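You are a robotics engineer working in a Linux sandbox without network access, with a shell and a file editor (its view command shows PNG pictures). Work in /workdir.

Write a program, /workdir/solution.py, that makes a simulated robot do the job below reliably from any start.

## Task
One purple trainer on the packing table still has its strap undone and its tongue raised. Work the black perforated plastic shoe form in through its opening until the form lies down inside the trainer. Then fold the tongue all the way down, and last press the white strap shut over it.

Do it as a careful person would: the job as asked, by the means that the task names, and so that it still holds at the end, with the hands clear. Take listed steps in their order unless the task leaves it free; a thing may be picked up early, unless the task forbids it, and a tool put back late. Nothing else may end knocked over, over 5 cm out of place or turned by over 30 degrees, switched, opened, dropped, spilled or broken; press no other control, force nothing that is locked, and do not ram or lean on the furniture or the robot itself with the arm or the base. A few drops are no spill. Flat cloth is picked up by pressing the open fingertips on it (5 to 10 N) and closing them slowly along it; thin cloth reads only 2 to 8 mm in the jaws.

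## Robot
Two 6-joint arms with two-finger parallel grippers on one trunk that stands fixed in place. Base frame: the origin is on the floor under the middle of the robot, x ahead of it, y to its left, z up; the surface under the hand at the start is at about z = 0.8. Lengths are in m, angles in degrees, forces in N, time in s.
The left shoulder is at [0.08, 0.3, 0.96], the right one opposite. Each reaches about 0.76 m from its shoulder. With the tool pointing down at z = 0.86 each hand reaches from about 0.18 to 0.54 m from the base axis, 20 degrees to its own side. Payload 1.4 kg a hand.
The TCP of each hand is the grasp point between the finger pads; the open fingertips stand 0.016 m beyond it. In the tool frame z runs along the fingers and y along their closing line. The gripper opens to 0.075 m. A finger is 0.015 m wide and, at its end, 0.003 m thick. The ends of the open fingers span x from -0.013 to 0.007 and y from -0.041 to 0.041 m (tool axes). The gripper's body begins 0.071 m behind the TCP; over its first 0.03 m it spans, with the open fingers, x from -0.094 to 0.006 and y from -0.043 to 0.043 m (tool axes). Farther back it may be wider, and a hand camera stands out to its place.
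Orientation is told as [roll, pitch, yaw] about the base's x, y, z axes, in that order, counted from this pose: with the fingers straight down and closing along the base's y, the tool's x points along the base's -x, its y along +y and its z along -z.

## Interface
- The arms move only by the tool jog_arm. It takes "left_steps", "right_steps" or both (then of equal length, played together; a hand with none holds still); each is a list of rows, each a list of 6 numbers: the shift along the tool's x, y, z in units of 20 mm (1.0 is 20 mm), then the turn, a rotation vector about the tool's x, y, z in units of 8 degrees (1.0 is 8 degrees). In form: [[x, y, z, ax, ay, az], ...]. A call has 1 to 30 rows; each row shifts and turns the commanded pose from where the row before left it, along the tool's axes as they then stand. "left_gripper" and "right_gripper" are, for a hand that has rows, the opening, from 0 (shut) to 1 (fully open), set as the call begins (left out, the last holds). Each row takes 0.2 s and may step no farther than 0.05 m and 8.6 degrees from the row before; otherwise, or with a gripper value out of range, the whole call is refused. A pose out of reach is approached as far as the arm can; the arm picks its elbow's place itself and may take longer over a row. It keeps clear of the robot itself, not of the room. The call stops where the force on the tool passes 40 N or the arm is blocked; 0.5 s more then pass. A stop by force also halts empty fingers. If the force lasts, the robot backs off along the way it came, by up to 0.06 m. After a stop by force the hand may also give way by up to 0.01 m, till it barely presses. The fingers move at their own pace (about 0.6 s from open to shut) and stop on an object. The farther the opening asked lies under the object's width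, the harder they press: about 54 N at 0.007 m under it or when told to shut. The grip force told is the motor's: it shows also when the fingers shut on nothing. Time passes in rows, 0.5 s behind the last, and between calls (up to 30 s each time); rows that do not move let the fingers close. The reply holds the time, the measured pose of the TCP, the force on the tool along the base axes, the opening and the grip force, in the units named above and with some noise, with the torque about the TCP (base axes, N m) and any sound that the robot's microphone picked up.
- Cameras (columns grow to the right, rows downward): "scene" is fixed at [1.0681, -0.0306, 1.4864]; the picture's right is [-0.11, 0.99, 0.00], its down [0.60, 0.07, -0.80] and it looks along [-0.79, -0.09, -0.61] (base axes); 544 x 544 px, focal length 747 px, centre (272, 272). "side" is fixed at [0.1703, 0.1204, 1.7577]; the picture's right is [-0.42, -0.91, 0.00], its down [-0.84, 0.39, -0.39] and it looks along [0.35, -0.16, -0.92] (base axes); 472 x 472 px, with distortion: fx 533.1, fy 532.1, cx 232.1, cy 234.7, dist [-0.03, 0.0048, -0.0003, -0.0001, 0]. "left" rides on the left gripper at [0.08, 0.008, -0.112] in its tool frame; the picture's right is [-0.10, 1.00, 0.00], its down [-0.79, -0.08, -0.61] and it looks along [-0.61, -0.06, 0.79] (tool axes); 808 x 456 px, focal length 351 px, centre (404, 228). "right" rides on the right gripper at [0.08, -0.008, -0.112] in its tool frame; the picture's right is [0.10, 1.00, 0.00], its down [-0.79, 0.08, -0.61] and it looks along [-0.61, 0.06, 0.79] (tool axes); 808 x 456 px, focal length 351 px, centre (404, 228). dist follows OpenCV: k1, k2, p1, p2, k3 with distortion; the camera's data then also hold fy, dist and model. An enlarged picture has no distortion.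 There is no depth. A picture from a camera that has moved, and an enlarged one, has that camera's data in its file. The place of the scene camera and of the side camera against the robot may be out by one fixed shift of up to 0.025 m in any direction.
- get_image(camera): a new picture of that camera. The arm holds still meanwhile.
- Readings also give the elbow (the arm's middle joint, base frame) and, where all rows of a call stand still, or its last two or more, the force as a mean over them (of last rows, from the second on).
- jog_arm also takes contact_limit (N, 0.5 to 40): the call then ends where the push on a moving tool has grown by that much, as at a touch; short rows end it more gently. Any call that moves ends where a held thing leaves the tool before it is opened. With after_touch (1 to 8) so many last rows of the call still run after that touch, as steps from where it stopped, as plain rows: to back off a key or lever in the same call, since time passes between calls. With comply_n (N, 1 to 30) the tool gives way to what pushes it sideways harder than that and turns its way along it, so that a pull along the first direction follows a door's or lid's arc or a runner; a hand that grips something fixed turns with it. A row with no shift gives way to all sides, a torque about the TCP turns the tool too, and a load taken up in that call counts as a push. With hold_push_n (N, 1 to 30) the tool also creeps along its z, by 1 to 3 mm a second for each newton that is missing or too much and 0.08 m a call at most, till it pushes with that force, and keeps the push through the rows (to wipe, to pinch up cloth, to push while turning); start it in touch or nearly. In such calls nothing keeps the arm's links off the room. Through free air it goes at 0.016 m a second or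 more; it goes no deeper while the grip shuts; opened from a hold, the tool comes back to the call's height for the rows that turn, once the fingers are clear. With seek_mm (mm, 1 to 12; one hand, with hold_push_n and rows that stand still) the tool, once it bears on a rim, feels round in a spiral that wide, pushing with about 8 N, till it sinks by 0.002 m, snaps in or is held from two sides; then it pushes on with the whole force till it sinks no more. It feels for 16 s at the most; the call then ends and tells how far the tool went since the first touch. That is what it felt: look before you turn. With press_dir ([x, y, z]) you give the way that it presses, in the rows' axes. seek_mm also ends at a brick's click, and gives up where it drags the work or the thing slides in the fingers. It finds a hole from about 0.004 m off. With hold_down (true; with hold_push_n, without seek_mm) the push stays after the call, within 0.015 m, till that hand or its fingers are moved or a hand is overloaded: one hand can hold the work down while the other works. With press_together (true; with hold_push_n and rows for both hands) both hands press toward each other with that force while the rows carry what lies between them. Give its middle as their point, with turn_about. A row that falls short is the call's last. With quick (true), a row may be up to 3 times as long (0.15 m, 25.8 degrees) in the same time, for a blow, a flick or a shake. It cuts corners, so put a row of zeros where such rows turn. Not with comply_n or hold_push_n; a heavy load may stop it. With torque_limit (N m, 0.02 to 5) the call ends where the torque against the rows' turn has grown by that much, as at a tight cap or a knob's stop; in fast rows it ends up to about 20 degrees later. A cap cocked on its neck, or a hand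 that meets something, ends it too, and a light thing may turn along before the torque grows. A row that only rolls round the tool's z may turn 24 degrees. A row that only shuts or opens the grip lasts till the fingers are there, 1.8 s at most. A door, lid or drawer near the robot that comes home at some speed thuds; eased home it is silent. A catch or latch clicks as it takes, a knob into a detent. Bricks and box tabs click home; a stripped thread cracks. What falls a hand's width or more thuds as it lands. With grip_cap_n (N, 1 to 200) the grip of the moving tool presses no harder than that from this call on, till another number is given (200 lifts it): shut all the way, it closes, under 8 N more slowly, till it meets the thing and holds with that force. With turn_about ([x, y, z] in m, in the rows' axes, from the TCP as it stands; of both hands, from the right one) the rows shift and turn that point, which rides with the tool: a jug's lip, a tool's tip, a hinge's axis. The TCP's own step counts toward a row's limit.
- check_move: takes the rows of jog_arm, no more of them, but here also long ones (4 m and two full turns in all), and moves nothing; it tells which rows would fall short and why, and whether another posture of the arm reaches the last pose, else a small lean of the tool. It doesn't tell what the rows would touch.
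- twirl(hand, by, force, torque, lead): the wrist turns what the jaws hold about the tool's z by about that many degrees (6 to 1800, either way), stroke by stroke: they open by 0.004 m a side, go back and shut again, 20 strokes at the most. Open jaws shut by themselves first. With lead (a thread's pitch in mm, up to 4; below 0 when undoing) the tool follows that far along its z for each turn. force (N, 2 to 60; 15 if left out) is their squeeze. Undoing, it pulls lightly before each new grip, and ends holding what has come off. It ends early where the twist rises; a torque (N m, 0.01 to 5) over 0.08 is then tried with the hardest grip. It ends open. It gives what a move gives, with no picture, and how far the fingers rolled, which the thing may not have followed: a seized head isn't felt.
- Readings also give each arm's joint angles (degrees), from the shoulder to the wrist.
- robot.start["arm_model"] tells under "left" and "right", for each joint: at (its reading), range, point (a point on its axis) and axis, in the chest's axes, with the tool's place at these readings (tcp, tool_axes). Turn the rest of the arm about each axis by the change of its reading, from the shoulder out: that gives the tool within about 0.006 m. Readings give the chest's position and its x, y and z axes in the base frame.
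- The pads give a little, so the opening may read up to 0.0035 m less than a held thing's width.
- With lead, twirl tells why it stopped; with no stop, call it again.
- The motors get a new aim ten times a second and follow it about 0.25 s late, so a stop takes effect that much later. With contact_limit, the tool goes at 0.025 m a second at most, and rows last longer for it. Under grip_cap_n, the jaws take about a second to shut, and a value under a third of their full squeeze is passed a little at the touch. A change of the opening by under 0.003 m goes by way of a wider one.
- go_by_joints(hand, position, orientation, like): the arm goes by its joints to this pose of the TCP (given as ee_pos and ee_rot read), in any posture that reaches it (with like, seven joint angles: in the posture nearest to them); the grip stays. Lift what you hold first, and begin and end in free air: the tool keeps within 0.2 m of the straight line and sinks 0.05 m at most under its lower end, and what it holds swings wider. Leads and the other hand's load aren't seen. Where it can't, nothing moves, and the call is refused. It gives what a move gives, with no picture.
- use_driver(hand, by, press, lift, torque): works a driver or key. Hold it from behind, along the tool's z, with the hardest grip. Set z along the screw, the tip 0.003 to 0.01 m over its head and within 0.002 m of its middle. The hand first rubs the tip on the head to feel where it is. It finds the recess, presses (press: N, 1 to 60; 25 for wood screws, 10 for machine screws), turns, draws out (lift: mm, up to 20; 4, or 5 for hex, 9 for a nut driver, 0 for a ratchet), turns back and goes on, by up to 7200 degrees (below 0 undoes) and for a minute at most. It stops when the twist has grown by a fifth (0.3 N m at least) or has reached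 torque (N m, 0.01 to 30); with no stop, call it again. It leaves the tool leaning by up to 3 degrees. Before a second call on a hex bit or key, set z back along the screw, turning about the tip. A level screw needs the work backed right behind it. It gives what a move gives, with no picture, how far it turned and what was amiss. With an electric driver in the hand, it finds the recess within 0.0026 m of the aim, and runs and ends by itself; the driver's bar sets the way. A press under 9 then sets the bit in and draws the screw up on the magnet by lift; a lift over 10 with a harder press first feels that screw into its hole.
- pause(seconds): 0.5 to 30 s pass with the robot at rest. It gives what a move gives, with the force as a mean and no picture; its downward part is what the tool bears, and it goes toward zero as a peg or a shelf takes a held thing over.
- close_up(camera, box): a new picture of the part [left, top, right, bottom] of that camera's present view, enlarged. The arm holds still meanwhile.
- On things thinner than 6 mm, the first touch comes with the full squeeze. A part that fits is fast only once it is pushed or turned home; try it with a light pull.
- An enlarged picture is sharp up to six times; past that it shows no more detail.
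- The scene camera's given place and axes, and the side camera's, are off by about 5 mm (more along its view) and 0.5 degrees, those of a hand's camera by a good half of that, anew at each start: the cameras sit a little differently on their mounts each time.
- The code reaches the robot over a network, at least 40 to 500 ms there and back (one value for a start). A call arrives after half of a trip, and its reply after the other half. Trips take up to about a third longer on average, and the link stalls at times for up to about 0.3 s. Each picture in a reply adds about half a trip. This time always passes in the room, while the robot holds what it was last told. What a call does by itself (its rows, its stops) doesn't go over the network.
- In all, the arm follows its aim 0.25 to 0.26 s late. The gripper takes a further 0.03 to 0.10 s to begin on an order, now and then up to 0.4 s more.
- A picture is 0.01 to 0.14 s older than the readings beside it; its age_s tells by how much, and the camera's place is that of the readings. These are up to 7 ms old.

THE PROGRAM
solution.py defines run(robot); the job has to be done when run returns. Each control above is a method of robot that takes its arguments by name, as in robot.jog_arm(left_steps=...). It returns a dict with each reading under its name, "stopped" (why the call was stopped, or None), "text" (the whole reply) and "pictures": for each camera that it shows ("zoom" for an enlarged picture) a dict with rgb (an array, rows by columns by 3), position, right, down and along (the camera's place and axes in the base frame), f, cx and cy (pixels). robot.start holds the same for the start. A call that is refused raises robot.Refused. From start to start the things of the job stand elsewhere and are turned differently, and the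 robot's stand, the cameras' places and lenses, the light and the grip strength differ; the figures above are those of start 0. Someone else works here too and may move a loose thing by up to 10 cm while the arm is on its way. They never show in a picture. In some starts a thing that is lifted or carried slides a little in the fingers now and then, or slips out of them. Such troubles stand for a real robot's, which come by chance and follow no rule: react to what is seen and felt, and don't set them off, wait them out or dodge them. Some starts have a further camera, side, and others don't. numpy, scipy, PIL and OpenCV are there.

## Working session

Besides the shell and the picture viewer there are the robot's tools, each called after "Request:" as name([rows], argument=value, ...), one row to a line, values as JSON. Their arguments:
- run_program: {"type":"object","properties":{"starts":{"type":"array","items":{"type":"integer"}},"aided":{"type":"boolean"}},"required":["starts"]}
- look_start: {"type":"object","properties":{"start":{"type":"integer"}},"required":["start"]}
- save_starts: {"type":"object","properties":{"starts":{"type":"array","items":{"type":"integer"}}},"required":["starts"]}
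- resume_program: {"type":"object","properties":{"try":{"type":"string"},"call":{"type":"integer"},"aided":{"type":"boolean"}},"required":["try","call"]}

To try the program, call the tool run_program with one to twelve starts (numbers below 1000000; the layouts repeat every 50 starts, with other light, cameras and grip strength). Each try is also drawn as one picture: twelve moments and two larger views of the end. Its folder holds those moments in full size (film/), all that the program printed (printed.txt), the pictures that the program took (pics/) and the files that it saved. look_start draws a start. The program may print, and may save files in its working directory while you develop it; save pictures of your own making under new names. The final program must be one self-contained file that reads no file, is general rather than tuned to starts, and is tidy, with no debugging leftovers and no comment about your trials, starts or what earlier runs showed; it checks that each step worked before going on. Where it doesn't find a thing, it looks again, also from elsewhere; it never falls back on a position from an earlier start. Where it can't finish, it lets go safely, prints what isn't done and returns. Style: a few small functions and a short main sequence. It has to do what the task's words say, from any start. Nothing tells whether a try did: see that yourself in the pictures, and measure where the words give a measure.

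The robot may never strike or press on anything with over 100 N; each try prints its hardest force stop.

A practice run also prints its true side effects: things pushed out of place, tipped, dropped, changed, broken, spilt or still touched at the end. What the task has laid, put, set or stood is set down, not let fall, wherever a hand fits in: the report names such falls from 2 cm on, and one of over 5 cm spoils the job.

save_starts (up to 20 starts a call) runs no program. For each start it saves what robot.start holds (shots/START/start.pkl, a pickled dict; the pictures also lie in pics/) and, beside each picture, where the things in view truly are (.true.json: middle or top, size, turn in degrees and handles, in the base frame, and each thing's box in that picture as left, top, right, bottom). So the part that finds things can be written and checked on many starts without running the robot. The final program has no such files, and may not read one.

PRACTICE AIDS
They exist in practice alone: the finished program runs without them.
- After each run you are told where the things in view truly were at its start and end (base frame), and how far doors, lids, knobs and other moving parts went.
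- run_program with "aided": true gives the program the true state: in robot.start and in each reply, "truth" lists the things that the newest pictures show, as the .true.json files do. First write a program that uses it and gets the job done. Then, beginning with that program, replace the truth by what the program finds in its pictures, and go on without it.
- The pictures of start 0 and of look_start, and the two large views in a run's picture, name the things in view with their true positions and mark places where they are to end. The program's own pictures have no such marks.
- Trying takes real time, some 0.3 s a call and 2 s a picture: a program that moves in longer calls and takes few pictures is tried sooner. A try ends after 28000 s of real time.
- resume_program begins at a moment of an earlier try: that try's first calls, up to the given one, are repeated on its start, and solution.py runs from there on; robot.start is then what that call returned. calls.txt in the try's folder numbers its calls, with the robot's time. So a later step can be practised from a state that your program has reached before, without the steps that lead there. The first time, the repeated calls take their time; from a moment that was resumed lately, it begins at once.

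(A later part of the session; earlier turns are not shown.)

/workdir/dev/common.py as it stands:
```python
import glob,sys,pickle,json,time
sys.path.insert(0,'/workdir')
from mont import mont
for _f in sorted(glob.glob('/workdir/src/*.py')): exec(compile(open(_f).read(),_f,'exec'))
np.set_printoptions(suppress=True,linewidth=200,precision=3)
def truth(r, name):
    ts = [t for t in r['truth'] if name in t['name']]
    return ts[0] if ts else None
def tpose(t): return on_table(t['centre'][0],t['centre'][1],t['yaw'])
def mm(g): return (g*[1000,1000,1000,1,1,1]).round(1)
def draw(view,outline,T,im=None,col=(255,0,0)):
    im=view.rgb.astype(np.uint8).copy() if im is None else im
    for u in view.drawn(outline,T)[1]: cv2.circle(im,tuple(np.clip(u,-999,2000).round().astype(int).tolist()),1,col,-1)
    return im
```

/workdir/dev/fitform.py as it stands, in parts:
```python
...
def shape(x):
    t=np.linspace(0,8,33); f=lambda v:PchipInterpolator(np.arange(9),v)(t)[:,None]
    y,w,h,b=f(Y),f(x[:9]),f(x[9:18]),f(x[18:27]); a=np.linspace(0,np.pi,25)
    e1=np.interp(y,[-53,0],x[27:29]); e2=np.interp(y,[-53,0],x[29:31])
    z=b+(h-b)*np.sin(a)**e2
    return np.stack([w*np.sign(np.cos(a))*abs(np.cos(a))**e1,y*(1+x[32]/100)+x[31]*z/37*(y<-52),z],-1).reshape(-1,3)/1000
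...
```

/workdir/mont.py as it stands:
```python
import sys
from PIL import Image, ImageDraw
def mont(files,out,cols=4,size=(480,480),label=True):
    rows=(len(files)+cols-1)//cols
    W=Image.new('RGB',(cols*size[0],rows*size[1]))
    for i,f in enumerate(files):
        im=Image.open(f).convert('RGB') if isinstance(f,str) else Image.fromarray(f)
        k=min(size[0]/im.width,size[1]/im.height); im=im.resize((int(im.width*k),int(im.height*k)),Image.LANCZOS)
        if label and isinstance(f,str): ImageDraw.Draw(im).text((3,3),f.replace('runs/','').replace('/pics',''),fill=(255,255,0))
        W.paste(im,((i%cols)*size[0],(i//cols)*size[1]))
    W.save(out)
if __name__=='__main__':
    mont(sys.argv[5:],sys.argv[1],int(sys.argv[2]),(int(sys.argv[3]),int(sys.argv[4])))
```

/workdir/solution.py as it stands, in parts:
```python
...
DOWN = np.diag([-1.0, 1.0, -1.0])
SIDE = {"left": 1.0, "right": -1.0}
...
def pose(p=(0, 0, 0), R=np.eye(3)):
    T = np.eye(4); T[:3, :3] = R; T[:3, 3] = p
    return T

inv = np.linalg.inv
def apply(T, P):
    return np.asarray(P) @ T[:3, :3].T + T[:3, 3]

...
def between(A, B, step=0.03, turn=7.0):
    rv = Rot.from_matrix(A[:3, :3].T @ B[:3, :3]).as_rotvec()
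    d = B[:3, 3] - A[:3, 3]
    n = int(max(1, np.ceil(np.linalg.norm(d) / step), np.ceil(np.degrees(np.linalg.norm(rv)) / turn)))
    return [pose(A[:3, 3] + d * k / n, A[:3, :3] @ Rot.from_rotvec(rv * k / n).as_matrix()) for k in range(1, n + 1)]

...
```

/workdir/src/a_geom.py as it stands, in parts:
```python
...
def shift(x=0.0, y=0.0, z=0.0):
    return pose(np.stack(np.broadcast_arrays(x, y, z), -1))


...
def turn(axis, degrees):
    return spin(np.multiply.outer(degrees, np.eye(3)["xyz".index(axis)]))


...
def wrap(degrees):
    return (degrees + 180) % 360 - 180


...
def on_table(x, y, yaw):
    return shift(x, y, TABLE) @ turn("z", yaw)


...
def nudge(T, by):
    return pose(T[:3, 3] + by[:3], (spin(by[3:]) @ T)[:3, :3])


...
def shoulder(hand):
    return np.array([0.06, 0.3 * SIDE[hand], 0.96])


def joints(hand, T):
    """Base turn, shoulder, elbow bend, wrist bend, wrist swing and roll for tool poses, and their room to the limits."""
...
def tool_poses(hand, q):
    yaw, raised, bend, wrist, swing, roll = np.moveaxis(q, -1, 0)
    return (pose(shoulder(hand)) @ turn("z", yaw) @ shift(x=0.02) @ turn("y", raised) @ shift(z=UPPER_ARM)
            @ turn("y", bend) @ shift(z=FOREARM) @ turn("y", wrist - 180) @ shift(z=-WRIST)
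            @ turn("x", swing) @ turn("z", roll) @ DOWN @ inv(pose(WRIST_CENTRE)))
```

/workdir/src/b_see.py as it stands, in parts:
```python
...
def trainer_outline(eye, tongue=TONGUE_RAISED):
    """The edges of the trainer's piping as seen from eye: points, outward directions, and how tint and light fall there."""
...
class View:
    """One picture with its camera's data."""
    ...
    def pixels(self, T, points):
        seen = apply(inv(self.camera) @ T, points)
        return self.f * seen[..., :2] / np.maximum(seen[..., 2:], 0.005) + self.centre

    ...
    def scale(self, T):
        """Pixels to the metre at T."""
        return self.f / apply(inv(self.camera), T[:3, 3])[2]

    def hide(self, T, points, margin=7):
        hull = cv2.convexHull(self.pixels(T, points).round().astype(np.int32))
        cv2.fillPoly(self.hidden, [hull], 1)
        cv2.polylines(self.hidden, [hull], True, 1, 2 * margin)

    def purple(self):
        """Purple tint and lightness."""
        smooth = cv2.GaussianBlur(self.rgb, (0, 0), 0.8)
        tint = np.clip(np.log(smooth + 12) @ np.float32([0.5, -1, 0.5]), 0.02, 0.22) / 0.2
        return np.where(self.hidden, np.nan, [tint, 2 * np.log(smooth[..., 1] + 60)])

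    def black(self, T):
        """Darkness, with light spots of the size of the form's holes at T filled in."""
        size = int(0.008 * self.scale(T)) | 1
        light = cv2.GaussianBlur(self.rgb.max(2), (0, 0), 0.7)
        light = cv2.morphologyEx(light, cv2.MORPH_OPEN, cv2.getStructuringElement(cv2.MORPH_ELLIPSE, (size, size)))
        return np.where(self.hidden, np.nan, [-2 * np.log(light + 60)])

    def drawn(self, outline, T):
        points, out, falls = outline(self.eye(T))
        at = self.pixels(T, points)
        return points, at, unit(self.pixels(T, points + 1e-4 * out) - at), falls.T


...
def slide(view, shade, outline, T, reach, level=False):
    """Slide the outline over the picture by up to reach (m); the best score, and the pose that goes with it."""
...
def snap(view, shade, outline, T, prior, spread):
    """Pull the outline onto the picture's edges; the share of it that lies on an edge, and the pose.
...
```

```bash
cd /workdir && cat dev/kin.py && cat dev/e2.py && cat dev/t1.py
```

```text
import numpy as np, pickle, cv2
from scipy.spatial.transform import Rotation as Rot

DOWN = np.diag([-1.0, 1.0, -1.0])
SIDE = {"left": 1.0, "right": -1.0}

def rot(axis, deg):
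    return Rot.from_euler(axis, deg, degrees=True).as_matrix()

def pose(p=(0, 0, 0), R=np.eye(3)):
    T = np.eye(4); T[:3, :3] = R; T[:3, 3] = p
    return T

inv = np.linalg.inv

def apply(T, P):
    return np.asarray(P) @ T[:3, :3].T + T[:3, 3]

def read_pose(r, hand):
    return pose(r[hand + "_ee_pos"], rot("xyz", r[hand + "_ee_rot"]) @ DOWN)

def rpy(T):
    return Rot.from_matrix(T[:3, :3] @ DOWN).as_euler("xyz", degrees=True)

def ik(hand, T):
    """joint angles (yaw, shoulder, elbow bend, wrist pitch, wrist yaw, roll) and margin in degrees"""
    T = np.asarray(T)
    x, z = T[..., :3, 0], T[..., :3, 2]
    w = T[..., :3, 3] - 0.1662 * z - 0.0441 * x - [0.06, 0.3 * SIDE[hand], 0.96]
    yaw = np.arctan2(w[..., 1], w[..., 0])
    c, s = np.cos(yaw), np.sin(yaw)
    zr, zt = c * z[..., 0] + s * z[..., 1], c * z[..., 1] - s * z[..., 0]
    lean = np.arctan2(zr, -z[..., 2])
    swing = np.arcsin(np.clip(zt, -1, 1))
    y = T[..., :3, 1]
    roll = np.arctan2(-(c * x[..., 1] - s * x[..., 0]), c * y[..., 1] - s * y[..., 0])
    r = np.hypot(w[..., 0], w[..., 1]) - 0.02 - 0.074 * np.sin(lean)
    h = w[..., 2] + 0.074 * np.cos(lean)
    d = np.hypot(r, h)
    a, b = 0.264, 0.2523
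    cb = (d * d - a * a - b * b) / (2 * a * b)
    bend = np.arccos(np.clip(cb, -1, 1))
    sh = np.arctan2(r, h) - np.arctan2(b * np.sin(bend), a + b * np.cos(bend))
    q = np.degrees(np.stack([yaw, sh, bend + np.radians(13.75), np.pi - lean - sh - bend - np.radians(13.75), swing, roll], -1))
    lo = np.array([-120, -88, 13.75, -88, -88, -118]); hi = np.array([120, 118, 175, 88, 88, 118])
    m = np.minimum(q - lo, hi - q)
    m[..., 2] = np.minimum((a + b - d) * 1000, m[..., 2] + 100 * (cb > 0))
    return q, m.min(-1)

def fk_model(m, q):
    T = pose(m['tcp'], np.array(m['tool_axes']).T)
    for i in reversed(range(7)):
        ax = np.array(m['axis'][i]); p = np.array(m['point'][i])
        R = Rot.from_rotvec(ax * np.radians(q[i] - m['at'][i])).as_matrix()
        T = pose(p - R @ p, R) @ T
    T[2, 3] += 0.96
    return T

def between(A, B, step=0.03, turn=7.0):
    rv = Rot.from_matrix(A[:3, :3].T @ B[:3, :3]).as_rotvec()
    d = B[:3, 3] - A[:3, 3]
    n = int(max(1, np.ceil(np.linalg.norm(d) / step), np.ceil(np.degrees(np.linalg.norm(rv)) / turn)))
    return [pose(A[:3, 3] + d * k / n, A[:3, :3] @ Rot.from_rotvec(rv * k / n).as_matrix()) for k in range(1, n + 1)]

def row(A, B):
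    D = inv(A) @ B
    return [*(D[:3, 3] / 0.02).tolist(), *(Rot.from_matrix(D[:3, :3]).as_rotvec(degrees=True) / 8).tolist()]

def diff(A, B):
    return np.r_[(B[:3, 3] - A[:3, 3]) * 1000, Rot.from_matrix(B[:3, :3] @ A[:3, :3].T).as_rotvec(degrees=True)].round(1)

def lean_tool(hand, p, tilt, roll, side=0):
    az = np.degrees(np.arctan2(p[1] - 0.3 * SIDE[hand], p[0] - 0.06))
    return pose(p, rot('z', az) @ rot('y', -tilt) @ rot('x', side) @ rot('z', roll) @ DOWN)

def project(p, P):
    d = np.asarray(P) - p['position']; z = d @ p['along']
    return np.stack([p['cx'] + p['f'] * (d @ p['right']) / z, p['cy'] + p['f'] * (d @ p['down']) / z], -1)

def fk(hand, q):
    q = np.radians(np.atleast_2d(q))
    yaw, sh, el, wp, swing, roll = q.T
    fore = sh + el - np.radians(13.75)
    lean = np.pi - sh - el - wp
    r = 0.02 + 0.264 * np.sin(sh) + 0.2523 * np.sin(fore) + 0.074 * np.sin(lean)
    h = 0.96 + 0.264 * np.cos(sh) + 0.2523 * np.cos(fore) - 0.074 * np.cos(lean)
    R = (Rot.from_euler("ZYX", np.c_[yaw, -lean, swing]) * Rot.from_euler("z", roll[:, None])).as_matrix() @ DOWN
    T = np.tile(np.eye(4), (len(q), 1, 1))
    T[:, :3, :3] = R
    T[:, :3, 3] = np.c_[0.06 + r * np.cos(yaw), 0.3 * SIDE[hand] + r * np.sin(yaw), h] + 0.1662 * R[:, :, 2] + 0.0441 * R[:, :, 0]
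    return T

def truth(r, name):
    ts = [t for t in r['truth'] if name in t['name']]
    return ts[0] if ts else None

def tpose(t):
    return pose([t['centre'][0], t['centre'][1], 0.7995], rot('z', t['yaw']))
HAND=np.array([[0,.04,.016],[0,-.04,.016],[-.094,.06,-.056],[-.094,-.06,-.056],[.1,0,-.1],[.08,0,-.09],[.11,0,-.12]])
def run(robot):
    log=open('log.txt','w')
    def P(*a): print(*a,file=log,flush=True)
    r=s=robot.start
    cmd={h:read_pose(r,h) for h in SIDE}
    def follow(h,ps,g=None):
        ps=[cmd[h]]+list(ps); fine=[ps[0]]
        for b in ps[1:]: fine+=between(fine[-1],b,.045,8.3)
        rows=[row(a,b) for a,b in zip(fine,fine[1:])]
        for i in range(0,len(rows),30):
            a={h+'_steps':rows[i:i+30]}
            if g is not None: a[h+'_gripper']=g
            r=robot.jog_arm(**a)
        cmd[h]=ps[-1]; P(h,diff(cmd[h],read_pose(r,h)),r['stopped'],'reach' in r['text']); return r
    def travel(h,T,g=None):
        a,b=ik(h,cmd[h])[0],ik(h,T)[0]
        n=int(np.linalg.norm(b-a)/7)+1
        return follow(h,fk(h,np.linspace(a,b,n+1)[1:]),g)
    park={h:lean_tool(h,np.array([.23,.44*SIDE[h],1.03]),10,0) for h in SIDE}
    for h in SIDE:
        follow(h,[pose([-.04,0,.11])@cmd[h]]); travel(h,park[h])
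    out=[]
    shoe,form=truth(s,'right trainer'),truth(s,'form')
    for cam in ('scene','side'):
        o=robot.get_image(camera=cam); p=o['pictures'][cam]; out.append(('full',cam,o))
        for name,t,rad in (('shoe',shoe,.14),('form',form,.085)):
            c=np.array(t['centre']); u=project(p,c); w=int(2*rad*p['f']/((c-p['position'])@p['along'])); n=p['rgb'].shape[0]
            a=np.clip(u-w/2,0,n-w).astype(int)
            out.append((name,cam,robot.close_up(camera=cam,box=[int(a[0]),int(a[1]),int(a[0])+w,int(a[1])+w])))
    rng=np.random.default_rng(0)
    for h,name,t,pts,zmin in (('right','shoe',shoe,[[0,-.11,.1],[0,.045,.14],[.03,-.03,.085],[-.03,-.03,.085],[0,.02,.065]],1.01),('left','form',form,[[0,-.055,.037],[0,.055,0],[.03,0,0],[-.03,0,0]],.9)):
        p=s['pictures'][h]; C=inv(read_pose(s,h))@pose(p['position'],np.c_[p['right'],p['down'],p['along']])
        W=apply(tpose(t),pts); az=np.degrees(np.arctan2(W[0,1]-.3*SIDE[h],W[0,0]-.06))
        q=rng.uniform([az-25,0,30,20,-35,-100],[az+25,65,120,85,35,100],(60000,6))
        T=fk(h,q); Ci=inv(T@C); c=np.einsum('nij,kj->nki',Ci[:,:3,:3],W)+Ci[:,None,:3,3]
        u=404+351*c[...,0]/c[...,2]; v=228+351*c[...,1]/c[...,2]
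        ok=((v>20)&(v<170+.8*np.maximum(0,abs(u-404)-110))&(abs(u-404)<380)).all(1)
        ok&=(T[:,2,:3]@HAND.T+T[:,2,3:]).min(1)>zmin
        ok&=(T[:,1,3]>-.02)|(h=='right')
        travel(h,lean_tool(h,np.array([.33,.25*SIDE[h],1.07]),20,0))
        for roll in (-60,0,60):
            cost=c[...,2].mean(1)+abs(q[:,5]-roll)*.002+abs(u-404).mean(1)*.0005+10*~ok
            i=cost.argmin(); P(q[i].round(),cost[i])
            travel(h,T[i]); r=follow(h,[T[i]]); o=robot.get_image(camera=h); out.append((name,h,{**r,**o}))
        travel(h,lean_tool(h,np.array([.33,.25*SIDE[h],1.07]),20,0))
    pickle.dump((s,out),open('z.pkl','wb'))
    if shoe['yaw']==-90:
        h='right'; c=np.array(shoe['centre'])
        travel(h,lean_tool(h,c+[-.02,-.1,.15],25,0),0)
        follow(h,[lean_tool(h,c+[-.02,-.1,-.02],25,0)])
        r=follow(h,between(cmd[h],lean_tool(h,c+[-.02,.04,-.02],25,0),.01))
        P(truth(r,'right trainer'))
        r=follow(h,[lean_tool(h,c+[-.02,-.05,.15],25,0)])
exec(open('/workdir/dev/common.py').read())
ims=[]
for f in sorted(glob.glob('runs/004_*/z.pkl'))[:-1]:
    s,out=pickle.load(open(f,'rb'))
    for n,c,o in out:
        if c!='right': continue
        v=View(o['pictures'][c]); T0=tpose(truth(s,'right trainer' if n=='shoe' else 'form'))
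        sh,ol=(v.purple(),trainer_outline) if n=='shoe' else (v.black(T0),form_outline)
        a,T=slide(v,sh,ol,T0,.04); b,T=snap(v,sh,ol,T,T0,np.array([.02,.02,.02,5,5,5]))
        u=int(np.clip(v.drawn(ol,T)[1][:,0].mean()-170,0,468))
        ims.append((b,draw(v,ol,T)[:260,u:u+340]))
        H=pose(o[c+'_ee_pos'],Rotation.from_euler('xyz',o[c+'_ee_rot'],degrees=True).as_matrix())@DOWN
        Ht=T0@inv(T)@H
        q=joints(c,H)[0]; dq=joints(c,Ht)[0]-q; w=turn('z',-q[0])[:3,:3]@(apply(Ht,WRIST_CENTRE)-apply(H,WRIST_CENTRE))*1000
        print(f[14:16],'%.2f %.2f'%(a,b),mm(gap(H,Ht)),q.round(),w.round(1),np.r_[dq[1:4].sum(),dq[4:]].round(1))
ims.sort(key=lambda a:a[0])
mont([i for b,i in ims[:5]],'pics/a.png',5,(380,290))
```

View /workdir/start0/pics/000_scene.png

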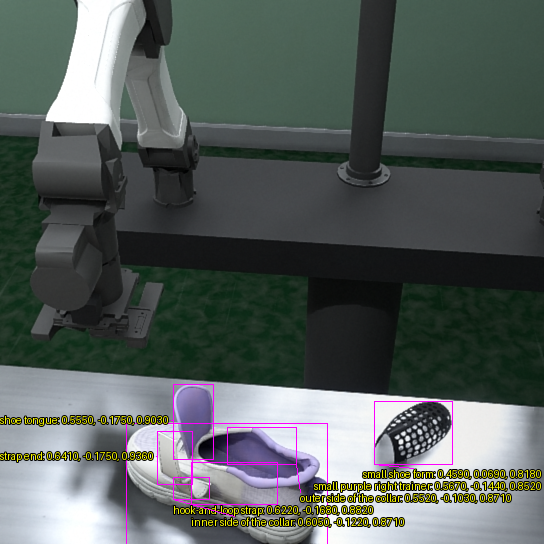

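```bash
cd /workdir && python3 - <<'E'
exec(open('dev/common.py').read())
s,out=pickle.load(open('runs/004_start11/z.pkl','rb'))
print(s.keys())
for t in s['truth']: print(t)
ims=[o['pictures'][list(o['pictures'])[0]]['rgb'] for n,c,o in out]
mont([ims[i] for i in (0,1,2,3,4,5,7,10)],'pics/a.png',4,(480,440))
E
```

```text
dict_keys(['stopped', 'text', 'time_s', 'left_ee_pos', 'left_ee_rot', 'left_contact_force', 'left_moment', 'left_gripper_width', 'left_gripper_force', 'left_joint angles', 'left_elbow', 'right_ee_pos', 'right_ee_rot', 'right_contact_force', 'right_moment', 'right_gripper_width', 'right_gripper_force', 'right_joint angles', 'right_elbow', 'chest position', 'chest axes', 'truth', 'pictures', 'arm_model'])
{'name': 'small shoe form', 'centre': [0.529, 0.102, 0.818], 'size': [0.054, 0.106, 0.037], 'yaw': 89.0, 'tilt': 0, 'foot_top_z': [0.799, 0.836]}
{'name': 'small purple right trainer', 'centre': [0.565, -0.19, 0.852], 'size': [0.085, 0.231, 0.105], 'yaw': -90.0, 'tilt': 0, 'foot_top_z': [0.799, 0.904]}
{'name': 'shoe tongue', 'centre': [0.598, -0.191, 0.903], 'handles': [[0.608, -0.191, 0.927]], 'moves': 'turns', 'axis': [0.01, 1.0, 0.0], 'pivot': [0.595, -0.191, 0.866], 'now': 75.0, 'shut_open': [0.0, 75.0]}
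{'name': 'hook-and-loop strap', 'centre': [0.568, -0.131, 0.882], 'handles': [[0.569, -0.124, 0.9]], 'moves': 'turns', 'axis': [-1.0, 0.01, 0.0], 'pivot': [0.568, -0.152, 0.86], 'now': 88.0, 'shut_open': [0.0, 88.0]}
{'name': 'outer side of the collar', 'centre': [0.531, -0.219, 0.871], 'moves': 'turns', 'axis': [0.99, -0.1, -0.09], 'pivot': [0.537, -0.223, 0.856], 'now': -0.0, 'shut_open': [0.0, 28.0]}
{'name': 'inner side of the collar', 'centre': [0.531, -0.162, 0.871], 'moves': 'turns', 'axis': [-0.99, -0.08, 0.09], 'pivot': [0.538, -0.158, 0.856], 'now': -0.0, 'shut_open': [0.0, 28.0]}
{'name': 'strap end', 'centre': [0.569, -0.11, 0.936], 'moves': 'turns', 'axis': [-1.0, 0.01, 0.0], 'pivot': [0.569, -0.124, 0.908], 'now': 70.4, 'shut_open': [0.0, 70.0]}
{'name': 'check card', 'centre': [0.78, 0.19, 0.8], 'size': [0.105, 0.074, 0.0], 'yaw': -88.0, 'tilt': 0, 'foot_top_z': [0.799, 0.8]}
{'name': 'crepe rubber block', 'centre': [0.76, 0.06, 0.81], 'size': [0.06, 0.04, 0.022], 'yaw': -78.0, 'tilt': 0, 'foot_top_z': [0.799, 0.821]}
```

View /workdir/pics/a.png

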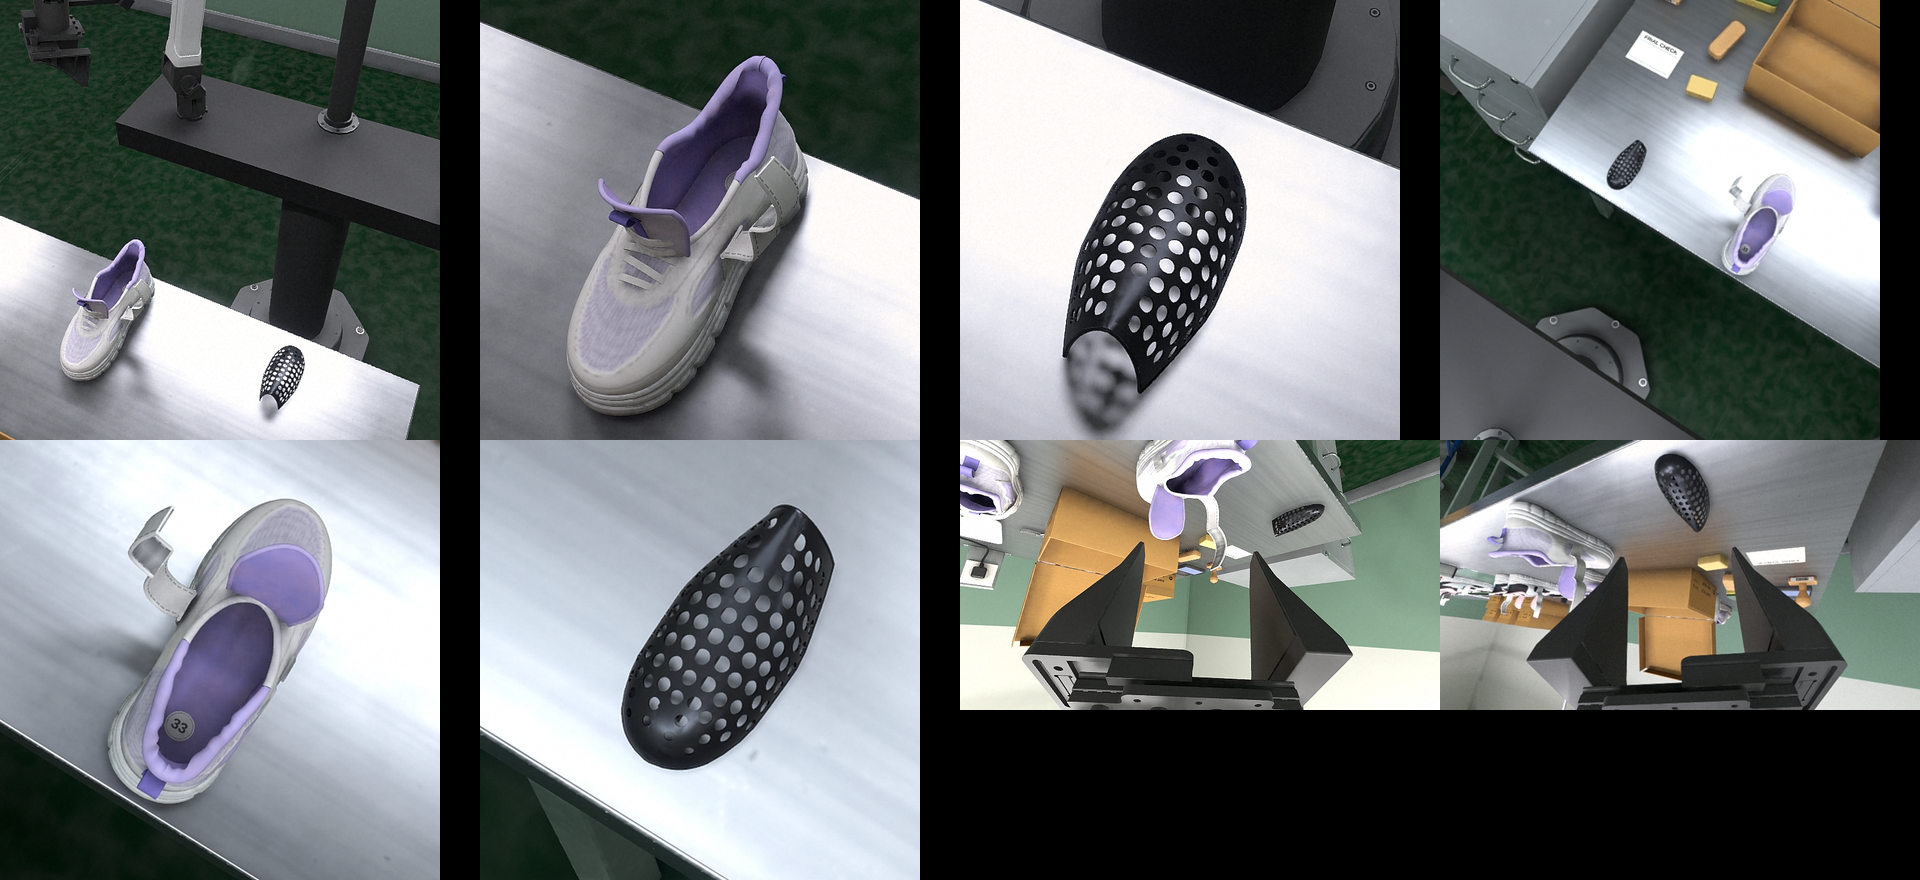

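```bash
cd /workdir && cat > src/c_arm.py <<'E'
# ---------------------------------------------------------------- moving

FINGER = np.array([(-9, 0, 16), (6, 0, 16), (6, 3, 16), (-9, 3, 16), (6, 8, -12), (6, 0, -58), (6, 25, -52),
                   (-94, 0, -48), (-94, 25, -52)]) / 1000  # tool frame, y counted from the pad
RAIL = np.array([(x, y, -0.058) for x in (-0.094, 0.006) for y in (-0.063, 0.063)])


class Arm:
    """One arm: aim is its commanded pose, at the pose that it reads."""

    def __init__(self, robot, hand):
        self.robot, self.hand = robot, hand
        self.read(robot.start)
        self.aim = self.at
        self.camera = inv(self.at) @ View(robot.start["pictures"][hand]).camera

    def read(self, reply):
        axes = Rotation.from_euler("xyz", reply[self.hand + "_ee_rot"], degrees=True).as_matrix()
        self.at = pose(reply[self.hand + "_ee_pos"], axes) @ DOWN
        self.width = reply[self.hand + "_gripper_width"]
        self.force = np.array(reply[self.hand + "_contact_force"])
        self.reply = reply

    def follow(self, poses, grip=None, step=0.045, **options):
        """Go through the poses in straight lines; False if the arm was stopped on the way."""
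        line = [self.aim]
        for T in poses:
            line += between(line[-1], T, step)
        moves = [gap(np.eye(4), inv(A) @ B) / ([0.02] * 3 + [8] * 3) for A, B in zip(line, line[1:])]
        if grip is not None:
            options[self.hand + "_gripper"] = float(np.clip(grip / 0.075, 0, 1))
        for first in range(0, len(moves), 30):
            self.read(self.robot.jog_arm(**{self.hand + "_steps": np.array(moves[first:first + 30]).tolist()}, **options))
            if self.reply["stopped"]:
                self.aim = self.at
                return False
        self.aim = line[-1]
        return True

    def travel(self, T, grip=None):
        """Go to T with all joints turning evenly."""
        here, there = joints(self.hand, self.aim)[0], joints(self.hand, T)[0]
        return self.follow(tool_poses(self.hand, np.linspace(here, there, int(norm(there - here) / 7) + 2)[1:]), grip)

    def settle(self, T):
        """Take out the lag of the soft joints."""
        for _ in range(2):
            if norm(gap(self.at, T)[:3]) > 0.001:
                self.follow([nudge(self.aim, gap(self.at, T))])

    def grip(self, width, **options):
        self.follow([self.aim] * 3, width, **options)

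    def look(self):
        view = View(self.robot.get_image(camera=self.hand)["pictures"][self.hand])
        self.at = view.camera @ inv(self.camera)
        for side in (-1, 1):
            view.hide(self.at, (FINGER + [0, self.width / 2, 0]) * [1, side, 1])
        view.hide(self.at, RAIL)
        return view

    def leaning(self, place, lean=0, roll=0):
        """The pose at place with the fingers leaning away from the shoulder."""
        x, y = (np.asarray(place) - shoulder(self.hand))[:2]
        return pose(place) @ turn("z", np.degrees(np.arctan2(y, x))) @ turn("y", -lean) @ turn("z", roll) @ DOWN

    def park(self):
        self.travel(self.leaning((0.23, 0.44 * SIDE[self.hand], 1.03), 10))


def tool(x, y, z, lean=0):
    """In a thing's frame: the TCP at this place (mm), the fingers closing across the thing and leaning to its front."""
    return shift(x / 1000, y / 1000, z / 1000) @ turn("x", lean) @ turn("z", 90) @ DOWN


E
cat > dev/dbg.py <<'E'
import pickle, time
_log = open('log.txt', 'w')
np.set_printoptions(suppress=True, linewidth=200, precision=3)
def P(*a): print(*a, file=_log, flush=True)
def mm(g): return (g*[1000,1000,1000,1,1,1]).round(1)
def truth(r, name):
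    ts = [t for t in r.get('truth',[]) if name in t['name']]
    if len(ts)>1:
        s=[t for t in r['truth'] if 'right trainer' in t['name']]
        if s: ts.sort(key=lambda t:norm(np.subtract(t['centre'],s[0]['centre'])))
    return ts[0] if ts else None
def tpose(t): return on_table(t['centre'][0],t['centre'][1],t['yaw'])
def state(r):
    s,f,t,st=[truth(r,n) for n in ('right trainer','form','tongue','loop strap')]
    o=''
    if s: o+='shoe %s %s t%s'%(s['centre'],s['yaw'],s['tilt'])
    if f and s: o+=' form %s y%.0f t%s %s'%((apply(inv(tpose(s)),f['centre'])*1000).round(),wrap(f['yaw']-s['yaw']),f['tilt'],f['foot_top_z'])
    elif f: o+=' formW %s y%s t%s'%(f['centre'],f['yaw'],f['tilt'])
    for n,k in (('tongue','tg'),('loop strap','st'),('strap end','se'),('outer side','co'),('inner side','ci')):
        t=truth(r,n)
        if t: o+=' %s %s'%(k,t['now'])
    return o
_n=[0]
def zoom(robot,c,cam='scene',rad=.16,name=''):
    if cam not in robot.start['pictures']: return None
    v=View(robot.start['pictures'][cam]); T=pose(c); u=v.pixels(T,[0,0,0]); n=v.rgb.shape[0]; w=min(n,int(2*rad*v.scale(T)))
    a=np.clip(u-w/2,0,n-w).astype(int)
    r=robot.close_up(camera=cam,box=[int(a[0]),int(a[1]),int(a[0])+w,int(a[1])+w])
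    save(r['pictures']['zoom']['rgb'],cam+name); return r
def save(im,name=''):
    _n[0]+=1; cv2.imwrite('d%02d_%s.png'%(_n[0],name),np.asarray(im).astype(np.uint8)[...,::-1])
def draw(view,outline,T,im=None,col=(255,0,0)):
    if im is None:
        im=view.rgb.astype(np.uint8).copy(); im[view.hidden>0,2]=120
    for u in view.drawn(outline,T)[1]: cv2.circle(im,tuple(np.clip(u,-999,2000).round().astype(int).tolist()),1,col,-1)
    return im

E
cat > dev/e3.py <<'E'
def run(robot):
    s=robot.start
    L,R=Arm(robot,'left'),Arm(robot,'right')
    S0,F0=tpose(truth(s,'right trainer')),tpose(truth(s,'form'))
    for a in (L,R): a.follow([shift(-.04,0,.11)@a.aim])
    R.park()
    def rep(n,ref=None):
        P(n,'lag',mm(gap(L.aim,L.at)),'w',L.width,'F',L.force,L.reply['stopped'],'|',state(L.reply))
    G=tool(0,-42,20,40)
    F=F0
    L.travel(F@shift(z=.05)@G@shift(z=-.07))
    for back in (.07,.04):
        T=F@G@shift(z=-back); L.follow([T]); L.settle(T)
        v=L.look(); sh=v.black(F); a,F1=slide(v,sh,form_outline,F,.03); b,F=snap(v,sh,form_outline,F1,F,np.array([.01,.01,.01,3,3,3]))
        P('form',a,b,mm(gap(F0,F))); save(draw(v,form_outline,F),'f')
    T=F@G; L.follow([nudge(L.aim,gap(L.at,T))],step=.01); L.settle(T); rep('at grasp')
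    zoom(robot,F0[:3,3]+[0,0,.03],rad=.1)
    L.grip(0,grip_cap_n=20); rep('gripped')
    zoom(robot,F0[:3,3]+[0,0,.03],rad=.1)
    L.follow([shift(z=.1)@L.aim],step=.02); rep('lifted')
    v=L.look(); H=L.at@inv(G); b,H=snap(v,v.black(H),form_outline,H,H,np.array([.005,.005,.005,5,5,5])); save(draw(v,form_outline,H),'h'); P('held',b,mm(gap(G,inv(H)@L.at)))
    S=S0
    L.travel(S@tool(0,-130,230,25))
    for T0 in (tool(0,-70,220,20),tool(0,-70,190,10)):
        T=S@T0; L.follow([T]); L.settle(T); rep('over')
        v=L.look(); v.hide(L.at@inv(G),SHELL); sh=v.purple(); a,S1=slide(v,sh,trainer_outline,S,.03); b,S=snap(v,sh,trainer_outline,S1,S,np.array([.01,.01,.01,3,3,3]))
        P('shoe',a,b,mm(gap(S0,S))); save(draw(v,trainer_outline,S),'s')
    for y,z,lean in ((-80,150,-5),(-76,120,-5),(-66,100,-3),(-52,85,2),(-40,72,10),(-28,60,20),(-18,50,30)):
        T=S@tool(0,y,z,lean); P('room',joints('left',T)); L.follow([T],step=.006); rep((y,z,lean))
        zoom(robot,S0[:3,3]+[0,0,.07]); 
    save(L.look().rgb,'in')
    L.grip(L.width+.006); rep('open')
    L.follow([S@tool(0,-35,70,20),S@tool(0,-50,150,10)],step=.008); rep('out')
    zoom(robot,S0[:3,3]+[0,0,.07]); save(L.look().rgb,'out')
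    L.follow([S@tool(0,-130,230,25)]); L.park(); P(state(zoom(robot,S0[:3,3]+[0,0,.07],'side')))
E
cat > mk.sh <<'E'
#!/bin/bash
cat /workdir/src/*.py /workdir/dev/dbg.py "$@" > /workdir/solution.py
python3 -m py_compile /workdir/solution.py
E
chmod +x mk.sh; ./mk.sh dev/e3.py; python3 - <<'E'
exec(open('dev/common.py').read())
q=np.array([20,30,70,40,15,50.]); print(joints('left',tool_poses('left',q)))
S=on_table(.482,-.105,-137);F=on_table(.548,.139,-46)
print(joints('left',F@tool(0,-42,20,40)))
for a in ((-130,230,25),(-70,220,20),(-70,190,10),(-80,150,-5),(-76,120,-5),(-66,100,-3),(-52,85,2),(-40,72,10),(-28,60,20),(-18,50,30)): print(a,joints('left',S@tool(0,*a)), apply(tool(0,*a)@inv(tool(0,-42,20,40)),[[0,.053,0],[0,.033,.019],[0,0,.027],[0,-.053,0]])[:,1:].ravel()*1000)
E
```

```text
(array([20., 30., 70., 40., 15., 50.]), np.float64(61.699999999999996))
(array([-30.732,  48.717,  61.276,  57.547,  38.323,  70.387]), np.float64(44.15279267697607))
(-130, 230, 25) (array([-42.625,  30.542,  41.212,  83.31 ,  -1.848,  -3.967]), np.float64(18.38985465428162)) [ -43.413  186.094  -57.814  209.623  -87.619  225.891 -145.802  213.528]
(-70, 220, 20) (array([-43.28 ,  56.495,   0.   , 103.544,  -1.272,  -3.497]), np.float64(-28.639054748178516)) [ 12.43  168.714   0.135 193.409 -28.139 212.213 -87.177 204.968]
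(-70, 190, 10) (array([-43.49 ,  61.1  ,   0.   , 108.918,  -0.609,  -3.457]), np.float64(-51.09880928838362)) [  2.272 125.179  -5.548 151.634 -30.127 175.062 -89.526 178.179]
(-80, 150, -5) (array([-43.701,  67.704,   0.   , 117.288,   0.287,  -3.287]), np.float64(-77.91847134209806)) [ -26.967   68.683  -27.674   96.26   -45.352  125.251 -101.92   143.636]
(-76, 120, -5) (array([-43.724,  70.561,   0.   , 114.431,   0.285,  -3.264]), np.float64(-70.96160621229019)) [-22.967  38.683 -23.674  66.26  -41.352  95.251 -97.92  113.636]
(-66, 100, -3) (array([-43.749,  72.275,   0.   , 110.721,   0.17 ,  -3.247]), np.float64(-66.91348468505886)) [-10.161  20.583 -11.83   48.119 -30.509  76.476 -87.685  92.875]
(-52, 85, 2) (array([-43.746,  73.109,   0.   , 104.895,  -0.114,  -3.252]), np.float64(-57.053021223883896)) [ 10.548  10.752   6.485  38.037 -14.594  64.658 -72.981  76.012]
(-40, 72, 10) (array([-43.678,  73.48 ,   0.   ,  96.537,  -0.577,  -3.272]), np.float64(-33.06022481459892)) [ 32.272   7.179  24.452  33.634  -0.127  57.062 -59.526  60.179]
(-28, 60, 20) (array([-43.568,  71.926,   4.571,  83.535,  -1.173,  -3.226]), np.float64(0.4105844862253294)) [ 54.43    8.714  42.135  33.409  13.861  52.213 -45.177  44.968]
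(-18, 50, 30) (array([-43.44 ,  54.539,  42.991,  52.518,  -1.779,  -3.084]), np.float64(35.8910088355538)) [ 72.084  13.807  55.687  35.992  24.577  49.6   -32.306  32.214]
```

```bash
cd /workdir && python3 - <<'E'
exec(open('dev/common.py').read())
S=on_table(.565,-.19,-90);F=on_table(.529,.102,89); F1=on_table(.5,.03,-54)
for flip in (0,180):
  for lean in (-20,-10,0,10,20):
    for side in (-10,0,10):
      G=shift(0,-.005,.018)@turn('y',side)@tool(0,0,0,lean)@turn('z',flip)
      for d in (-143,217):
        k=np.linspace(0,1,9)
        path=on_table(.529+k*(.5-.529),.102+k*(.03-.102),89+d*k)
        q,r=joints('left',path@G)
        if r.min()>-30: print(flip,lean,side,d,r.round(),q[[0,-1],5])
G=tool(0,-42,20,45)
print(joints('right',F1@G))
for ny,nz,p in ((-35,85,40),(39,23,40),(50,23,30),(62,22,20),(70,22,10)):
    T=shift(0,ny/1e3,nz/1e3)@turn('x',-p)@shift(y=-.053)@G
    print(T[:3,3],joints('right',S@T))
E
```

```text
180 -20 -10 -143 [33. 44. 49. 52. 52. 48. 39. 20.  1.] [  21.46  -116.622]
180 -20 0 -143 [44. 46. 45. 42. 37. 29. 19.  7. -8.] [  21.108 -114.856]
180 -10 -10 -143 [-5.  5. 17. 29. 37. 39. 38. 24.  6.] [  22.569 -111.907]
180 -10 0 -143 [11. 10. 10. 10. 10. 11. 11. 12.  7.] [  20.803 -110.718]
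180 -10 10 -143 [ 25.  13.   0. -11. -20. -26. -29. -29. -26.] [  19.592 -109.131]
(array([37.135, 34.835, 93.259,  6.912, -0.802, -0.802]), np.float64(67.74108504268754))
[ 0.    -0.095  0.161] (array([ 14.051,  42.92 ,  35.372,  96.858,  -1.212, -13.999]), np.float64(4.842206829786349))
[ 0.    -0.021  0.099] (array([ 12.09 ,  69.903,   0.   , 105.207,  -1.046, -12.046]), np.float64(-14.913329514984808))
[ 0.    -0.022  0.088] (array([ 12.848,  50.502,  38.715,  76.143,  -3.299, -12.424]), np.float64(25.557441530607548))
[ 0.    -0.02   0.073] (array([ 13.611,  40.087,  61.814,  53.719,  -5.708, -12.377]), np.float64(47.98079754755817))
[ 0.    -0.02   0.058] (array([ 14.488,  33.603,  79.501,  32.761,  -8.25 , -11.951]), np.float64(68.93896574913111))
```

```bash
cd /workdir && cat >> dev/dbg.py <<'E'
def rep(a,n):
    P('%.0fs'%a.reply['time_s'],n,'lag',mm(gap(a.aim,a.at)),'w',a.width,'F',a.force,a.reply['stopped'] or '','|',state(a.reply))
def seeform(a,F,F0=None):
    v=a.look(); sh=v.black(F); s,F1=slide(v,sh,form_outline,F,.03); b,F2=snap(v,sh,form_outline,F1,F,np.array([.01,.01,.01,3,3,3]))
    P('form %.2f %.2f'%(s,b),mm(gap(F if F0 is None else F0,F2))); save(draw(v,form_outline,F2),'f'); return F2
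def seeshoe(a,S,S0=None,G=None,tongue=75):
    v=a.look(); ol=lambda e:trainer_outline(e,tongue)
    if G is not None: v.hide(a.at@inv(G),SHELL)
    sh=v.purple(); s,S1=slide(v,sh,ol,S,.03); b,S2=snap(v,sh,ol,S1,S,np.array([.01,.01,.01,3,3,3]))
    P('shoe %.2f %.2f'%(s,b),mm(gap(S if S0 is None else S0,S2))); save(draw(v,ol,S2),'s'); return S2
def seeheld(a,G):
    v=a.look(); H=a.at@inv(G); b,H=snap(v,v.black(H),form_outline,H,H,np.array([.005,.005,.005,5,5,5])); save(draw(v,form_outline,H),'h'); P('held',b,mm(gap(G,inv(H)@a.at)))
def go(a,T,**k):
    a.follow([nudge(a.aim,gap(a.at,T))],**k); a.settle(T)
E
cat > dev/e3.py <<'E'
def run(robot):
    s=robot.start
    L,R=Arm(robot,'left'),Arm(robot,'right')
    S0,F0=tpose(truth(s,'right trainer')),tpose(truth(s,'form'))
    for a in (L,R): a.follow([shift(-.04,0,.11)@a.aim])
    R.park()
    G=tool(0,-5,20,-12)@turn('z',180)
    L.travel(F0@shift(z=.09)@G); F=seeform(L,F0)
    go(L,F@shift(z=.04)@G); F=seeform(L,F,F0)
    go(L,F@G,step=.01); rep(L,'at grasp'); zoom(robot,F0[:3,3]+[0,0,.03],rad=.1)
    L.grip(0,grip_cap_n=20); rep(L,'gripped')
    L.follow([shift(z=.02)@L.aim],step=.01); rep(L,'lift')
    F1=on_table(.5,.03,-54)
    L.follow([F1@shift(z=.02)@G]);L.follow([F1@G],step=.005); rep(L,'down'); L.grip(.075); L.follow([shift(z=.08)@L.aim]); L.park(); rep(L,'parked')
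    F0=tpose(truth(zoom(robot,F1[:3,3],rad=.1),'form'))
    G=tool(0,-42,20,45)
    R.travel(F0@shift(z=.17)@G@shift(z=-.07))
    F=F0
    for back in (.07,.04):
        go(R,F@G@shift(z=-back)); F=seeform(R,F,F0)
    go(R,F@G,step=.01); rep(R,'at grasp')
    R.grip(0,grip_cap_n=20); rep(R,'gripped')
    zoom(robot,F0[:3,3]+[0,0,.03],rad=.1)
    R.follow([shift(z=.18)@R.aim],step=.02); rep(R,'lifted')
    seeheld(R,G)
    S=S0
    R.travel(S@tool(0,-130,230,25))
    for T0 in (tool(0,-110,210,20),tool(0,-110,185,10)):
        go(R,S@T0); rep(R,'over'); S=seeshoe(R,S,S0,G)
    for ny,nz,p in ((-40,92,40),(-15,70,40),(10,48,38),(35,30,35),(50,25,30),(62,24,20)):
        T=S@shift(0,ny/1e3,nz/1e3)@turn('x',-p)@shift(y=-.053)@G
        if ny==-40: go(R,T); off=gap(R.at,R.aim)
        else: R.follow([nudge(T,off)],step=.006)
        rep(R,(ny,nz,p)); P('   expected',apply(inv(S)@T@inv(G),[0,0,.018])*1000)
        zoom(robot,S0[:3,3]+[0,0,.07]); 
    save(R.look().rgb,'in')
    R.grip(R.width+.008); rep(R,'open')
    R.follow([S@tool(0,-35,100,20),S@tool(0,-80,170,15)],step=.008); rep(R,'out')
    zoom(robot,S0[:3,3]+[0,0,.07]); save(R.look().rgb,'out')
E
./mk.sh dev/e3.py
```

```text
(no output)
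```

Request:
run_program(starts=[11], aided=true)

```text
start 11: the program ran to its end; ended at 78 s after 63 calls; force stops 0; side effects: none; picture: runs/005_start11/film.png
truly, at the start (base frame, m): small shoe form middle [0.529, 0.102, 0.818], turned 89.0 degrees; small purple right trainer middle [0.565, -0.19, 0.852], turned -90.0 degrees; shoe tongue middle [0.598, -0.191, 0.903], turned to 75.0 degrees (shut 0.0, open 75.0); hook-and-loop strap middle [0.568, -0.131, 0.882], turned to 88.0 degrees (shut 0.0, open 88.0); outer side of the collar middle [0.531, -0.219, 0.871], turned to -0.0 degrees (shut 0.0, open 28.0); inner side of the collar middle [0.531, -0.162, 0.871], turned to -0.0 degrees (shut 0.0, open 28.0); strap end middle [0.569, -0.11, 0.936], turned to 70.4 degrees (shut 0.0, open 70.0); check card middle [0.78, 0.19, 0.8], turned -88.0 degrees; crepe rubber block middle [0.76, 0.06, 0.81], turned -78.0 degrees
truly, at the end (base frame, m): small shoe form middle [0.527, 0.052, 0.818], turned -57.0 degrees; small purple right trainer middle [0.565, -0.19, 0.852], turned -90.0 degrees; shoe tongue middle [0.598, -0.191, 0.903], turned to 75.0 degrees (shut 0.0, open 75.0); hook-and-loop strap middle [0.568, -0.131, 0.882], turned to 88.0 degrees (shut 0.0, open 88.0); outer side of the collar middle [0.531, -0.219, 0.871], turned to -0.0 degrees (shut 0.0, open 28.0); inner side of the collar middle [0.531, -0.162, 0.871], turned to -0.0 degrees (shut 0.0, open 28.0); strap end middle [0.569, -0.11, 0.936], turned to 70.4 degrees (shut 0.0, open 70.0); outer side of the collar middle [0.815, -0.379, 0.871], turned to -0.0 degrees (shut 0.0, open 28.0); crepe rubber block middle [0.76, 0.06, 0.81], turned -78.0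 degrees; strap end middle [0.852, -0.373, 0.869], turned to -0.0 degrees (shut 0.0, open 70.0); inner side of the collar middle [0.82, -0.435, 0.871], turned to -0.0 degrees (shut 0.0, open 28.0); shoe tongue middle [0.847, -0.405, 0.879], turned to -0.0 degrees (shut 0.0, open 75.0); small purple left trainer middle [0.851, -0.405, 0.852], turned -86.0 degrees; hook-and-loop strap middle [0.855, -0.422, 0.883], turned to -0.0 degrees (shut 0.0, open 88.0); shoe box middle [0.91, -0.16, 0.855], turned -180.0 degrees
truly, parts that move: shoe tongue turns from 0 (shut) to 75 (open) degrees: 75 at the start, 75 to 75 on the way, 75 at the end; hook-and-loop strap turns from 0 (shut) to 88 (open) degrees: 88 at the start, 88 to 88 on the way, 88 at the end; outer side of the collar turns from 0 (shut) to 28 (open) degrees: -0 at the start, -0 to -0 on the way, -0 at the end; inner side of the collar turns from 0 (shut) to 28 (open) degrees: -0 at the start, -0 to -0 on the way, -0 at the end; strap end turns from 0 (shut) to 70 (open) degrees: 70.4 at the start, 70.4 to 70.4 on the way, 70.4 at the end; outer side of the collar turns from 0 (shut) to 28 (open) degrees: -0 at the start, -0 to -0 on the way, -0 at the end; outer side of the collar turns from 0 (shut) to 28 (open) degrees: -0 at the start, -0 to -0 on the way, -0 at the end; shoe tongue turns from 0 (shut) to 75 (open) degrees: 75 at the start, 75 to 75 on the way, 75 at the end
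```

```bash
cd /workdir && head -16 runs/005_start11/log.txt | cut -c1-170; python3 mont.py pics/a.png 5 380 300 $(ls runs/005_start11/d*.png | head -10)
```

```text
form 0.59 1.00 [-28.8  13.9 -22.2   0.5   2.   -0.4]
form 0.65 0.99 [2.2 3.6 1.1 1.2 2.2 0.1]
15s at grasp lag [-2.7 -0.4 -1.8  0.1  0.9 -0.1] w 0.0751 F [-3.4  1.4  0.4]  | shoe [0.565, -0.19, 0.852] -90.0 t0 form [-292.  -36.   18.] y178 t0 [0.799, 0.836] tg 75.
18s gripped lag [-0.7 -0.2  0.1 -0.   0.   0.1] w 0.0497 F [ 0.  -1.2  0.5]  | shoe [0.565, -0.19, 0.852] -90.0 t0 form [-295.  -35.   19.] y178 t2 [0.8, 0.838] tg 75.0 s
19s lift lag [ 5.3 -3.  12.1 -0.9 -2.1 -0. ] w 0.0497 F [-3.7  1.3  2.5]  | shoe [0.565, -0.19, 0.852] -90.0 t0 form [-290.  -23.   55.] y178 t4 [0.833, 0.877] tg 75.0 st
25s down lag [ 1.3  1.2  4.1 -0.1  0.1  0.3] w 0.0495 F [-9.8  7.3 -0.7]  | shoe [0.565, -0.19, 0.852] -90.0 t0 form [-216.  -69.   20.] y35 t1 [0.801, 0.839] tg 75.0 st 
33s parked lag [ -0.4   1.  -52.4  -0.4  -0.   -0.7] w 0.0745 F [4.4 1.5 3. ]  | shoe [0.565, -0.19, 0.852] -90.0 t0 form [-223.  -72.   18.] y38 t0 [0.799, 0.836] tg 75.
form 0.80 0.75 [-1.9  4.1  3.7  0.5 -0.6  1.7]
form 0.81 0.69 [-0.8  1.8  3.4 -0.2  0.3  1.7]
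46s at grasp lag [-1.7  0.9  2.1  0.2 -0.2  0.2] w 0.0751 F [-1.2 -0.8  2.9]  | shoe [0.565, -0.19, 0.852] -90.0 t0 form [-223.  -72.   18.] y38 t0 [0.799, 0.836] tg 75.0
51s gripped lag [ 3.6  3.7  7.4  1.  -1.1  0.3] w 0.0304 F [-1.7 -0.5  1.5]  | shoe [0.565, -0.19, 0.852] -90.0 t0 form [-229.  -63.   18.] y38 t0 [0.799, 0.836] tg 75.0 
52s lifted lag [0. 0. 0. 0. 0. 0.] w 0.0185 F [0.  1.  2.8] stopped in row 3 (right hand): the held thing left the tool; the commanded pose is now the measured one | shoe
held 0.18604651162790697 [-2.7  0.2 -0.5  0.2  0.3 -1.2]
58s over lag [-1.7 -0.4 -4.3 -0.9  0.7 -0.1] w 0.0 F [-4.5 -0.6 -3.1]  | shoe [0.565, -0.19, 0.852] -90.0 t0 form [-242.  -38.   18.] y33 t0 [0.799, 0.836] tg 75.0 st 88.
shoe 0.56 0.83 [-2.3  3.1 -0.1  0.2  0.7  1.4]
59s over lag [-2.5 -0.2 -3.9 -0.9  0.3 -0.1] w 0.0 F [-8.7 -1.8 -3.8]  | shoe [0.565, -0.19, 0.852] -90.0 t0 form [-242.  -38.   18.] y33 t0 [0.799, 0.836] tg 75.0 st 88.
```

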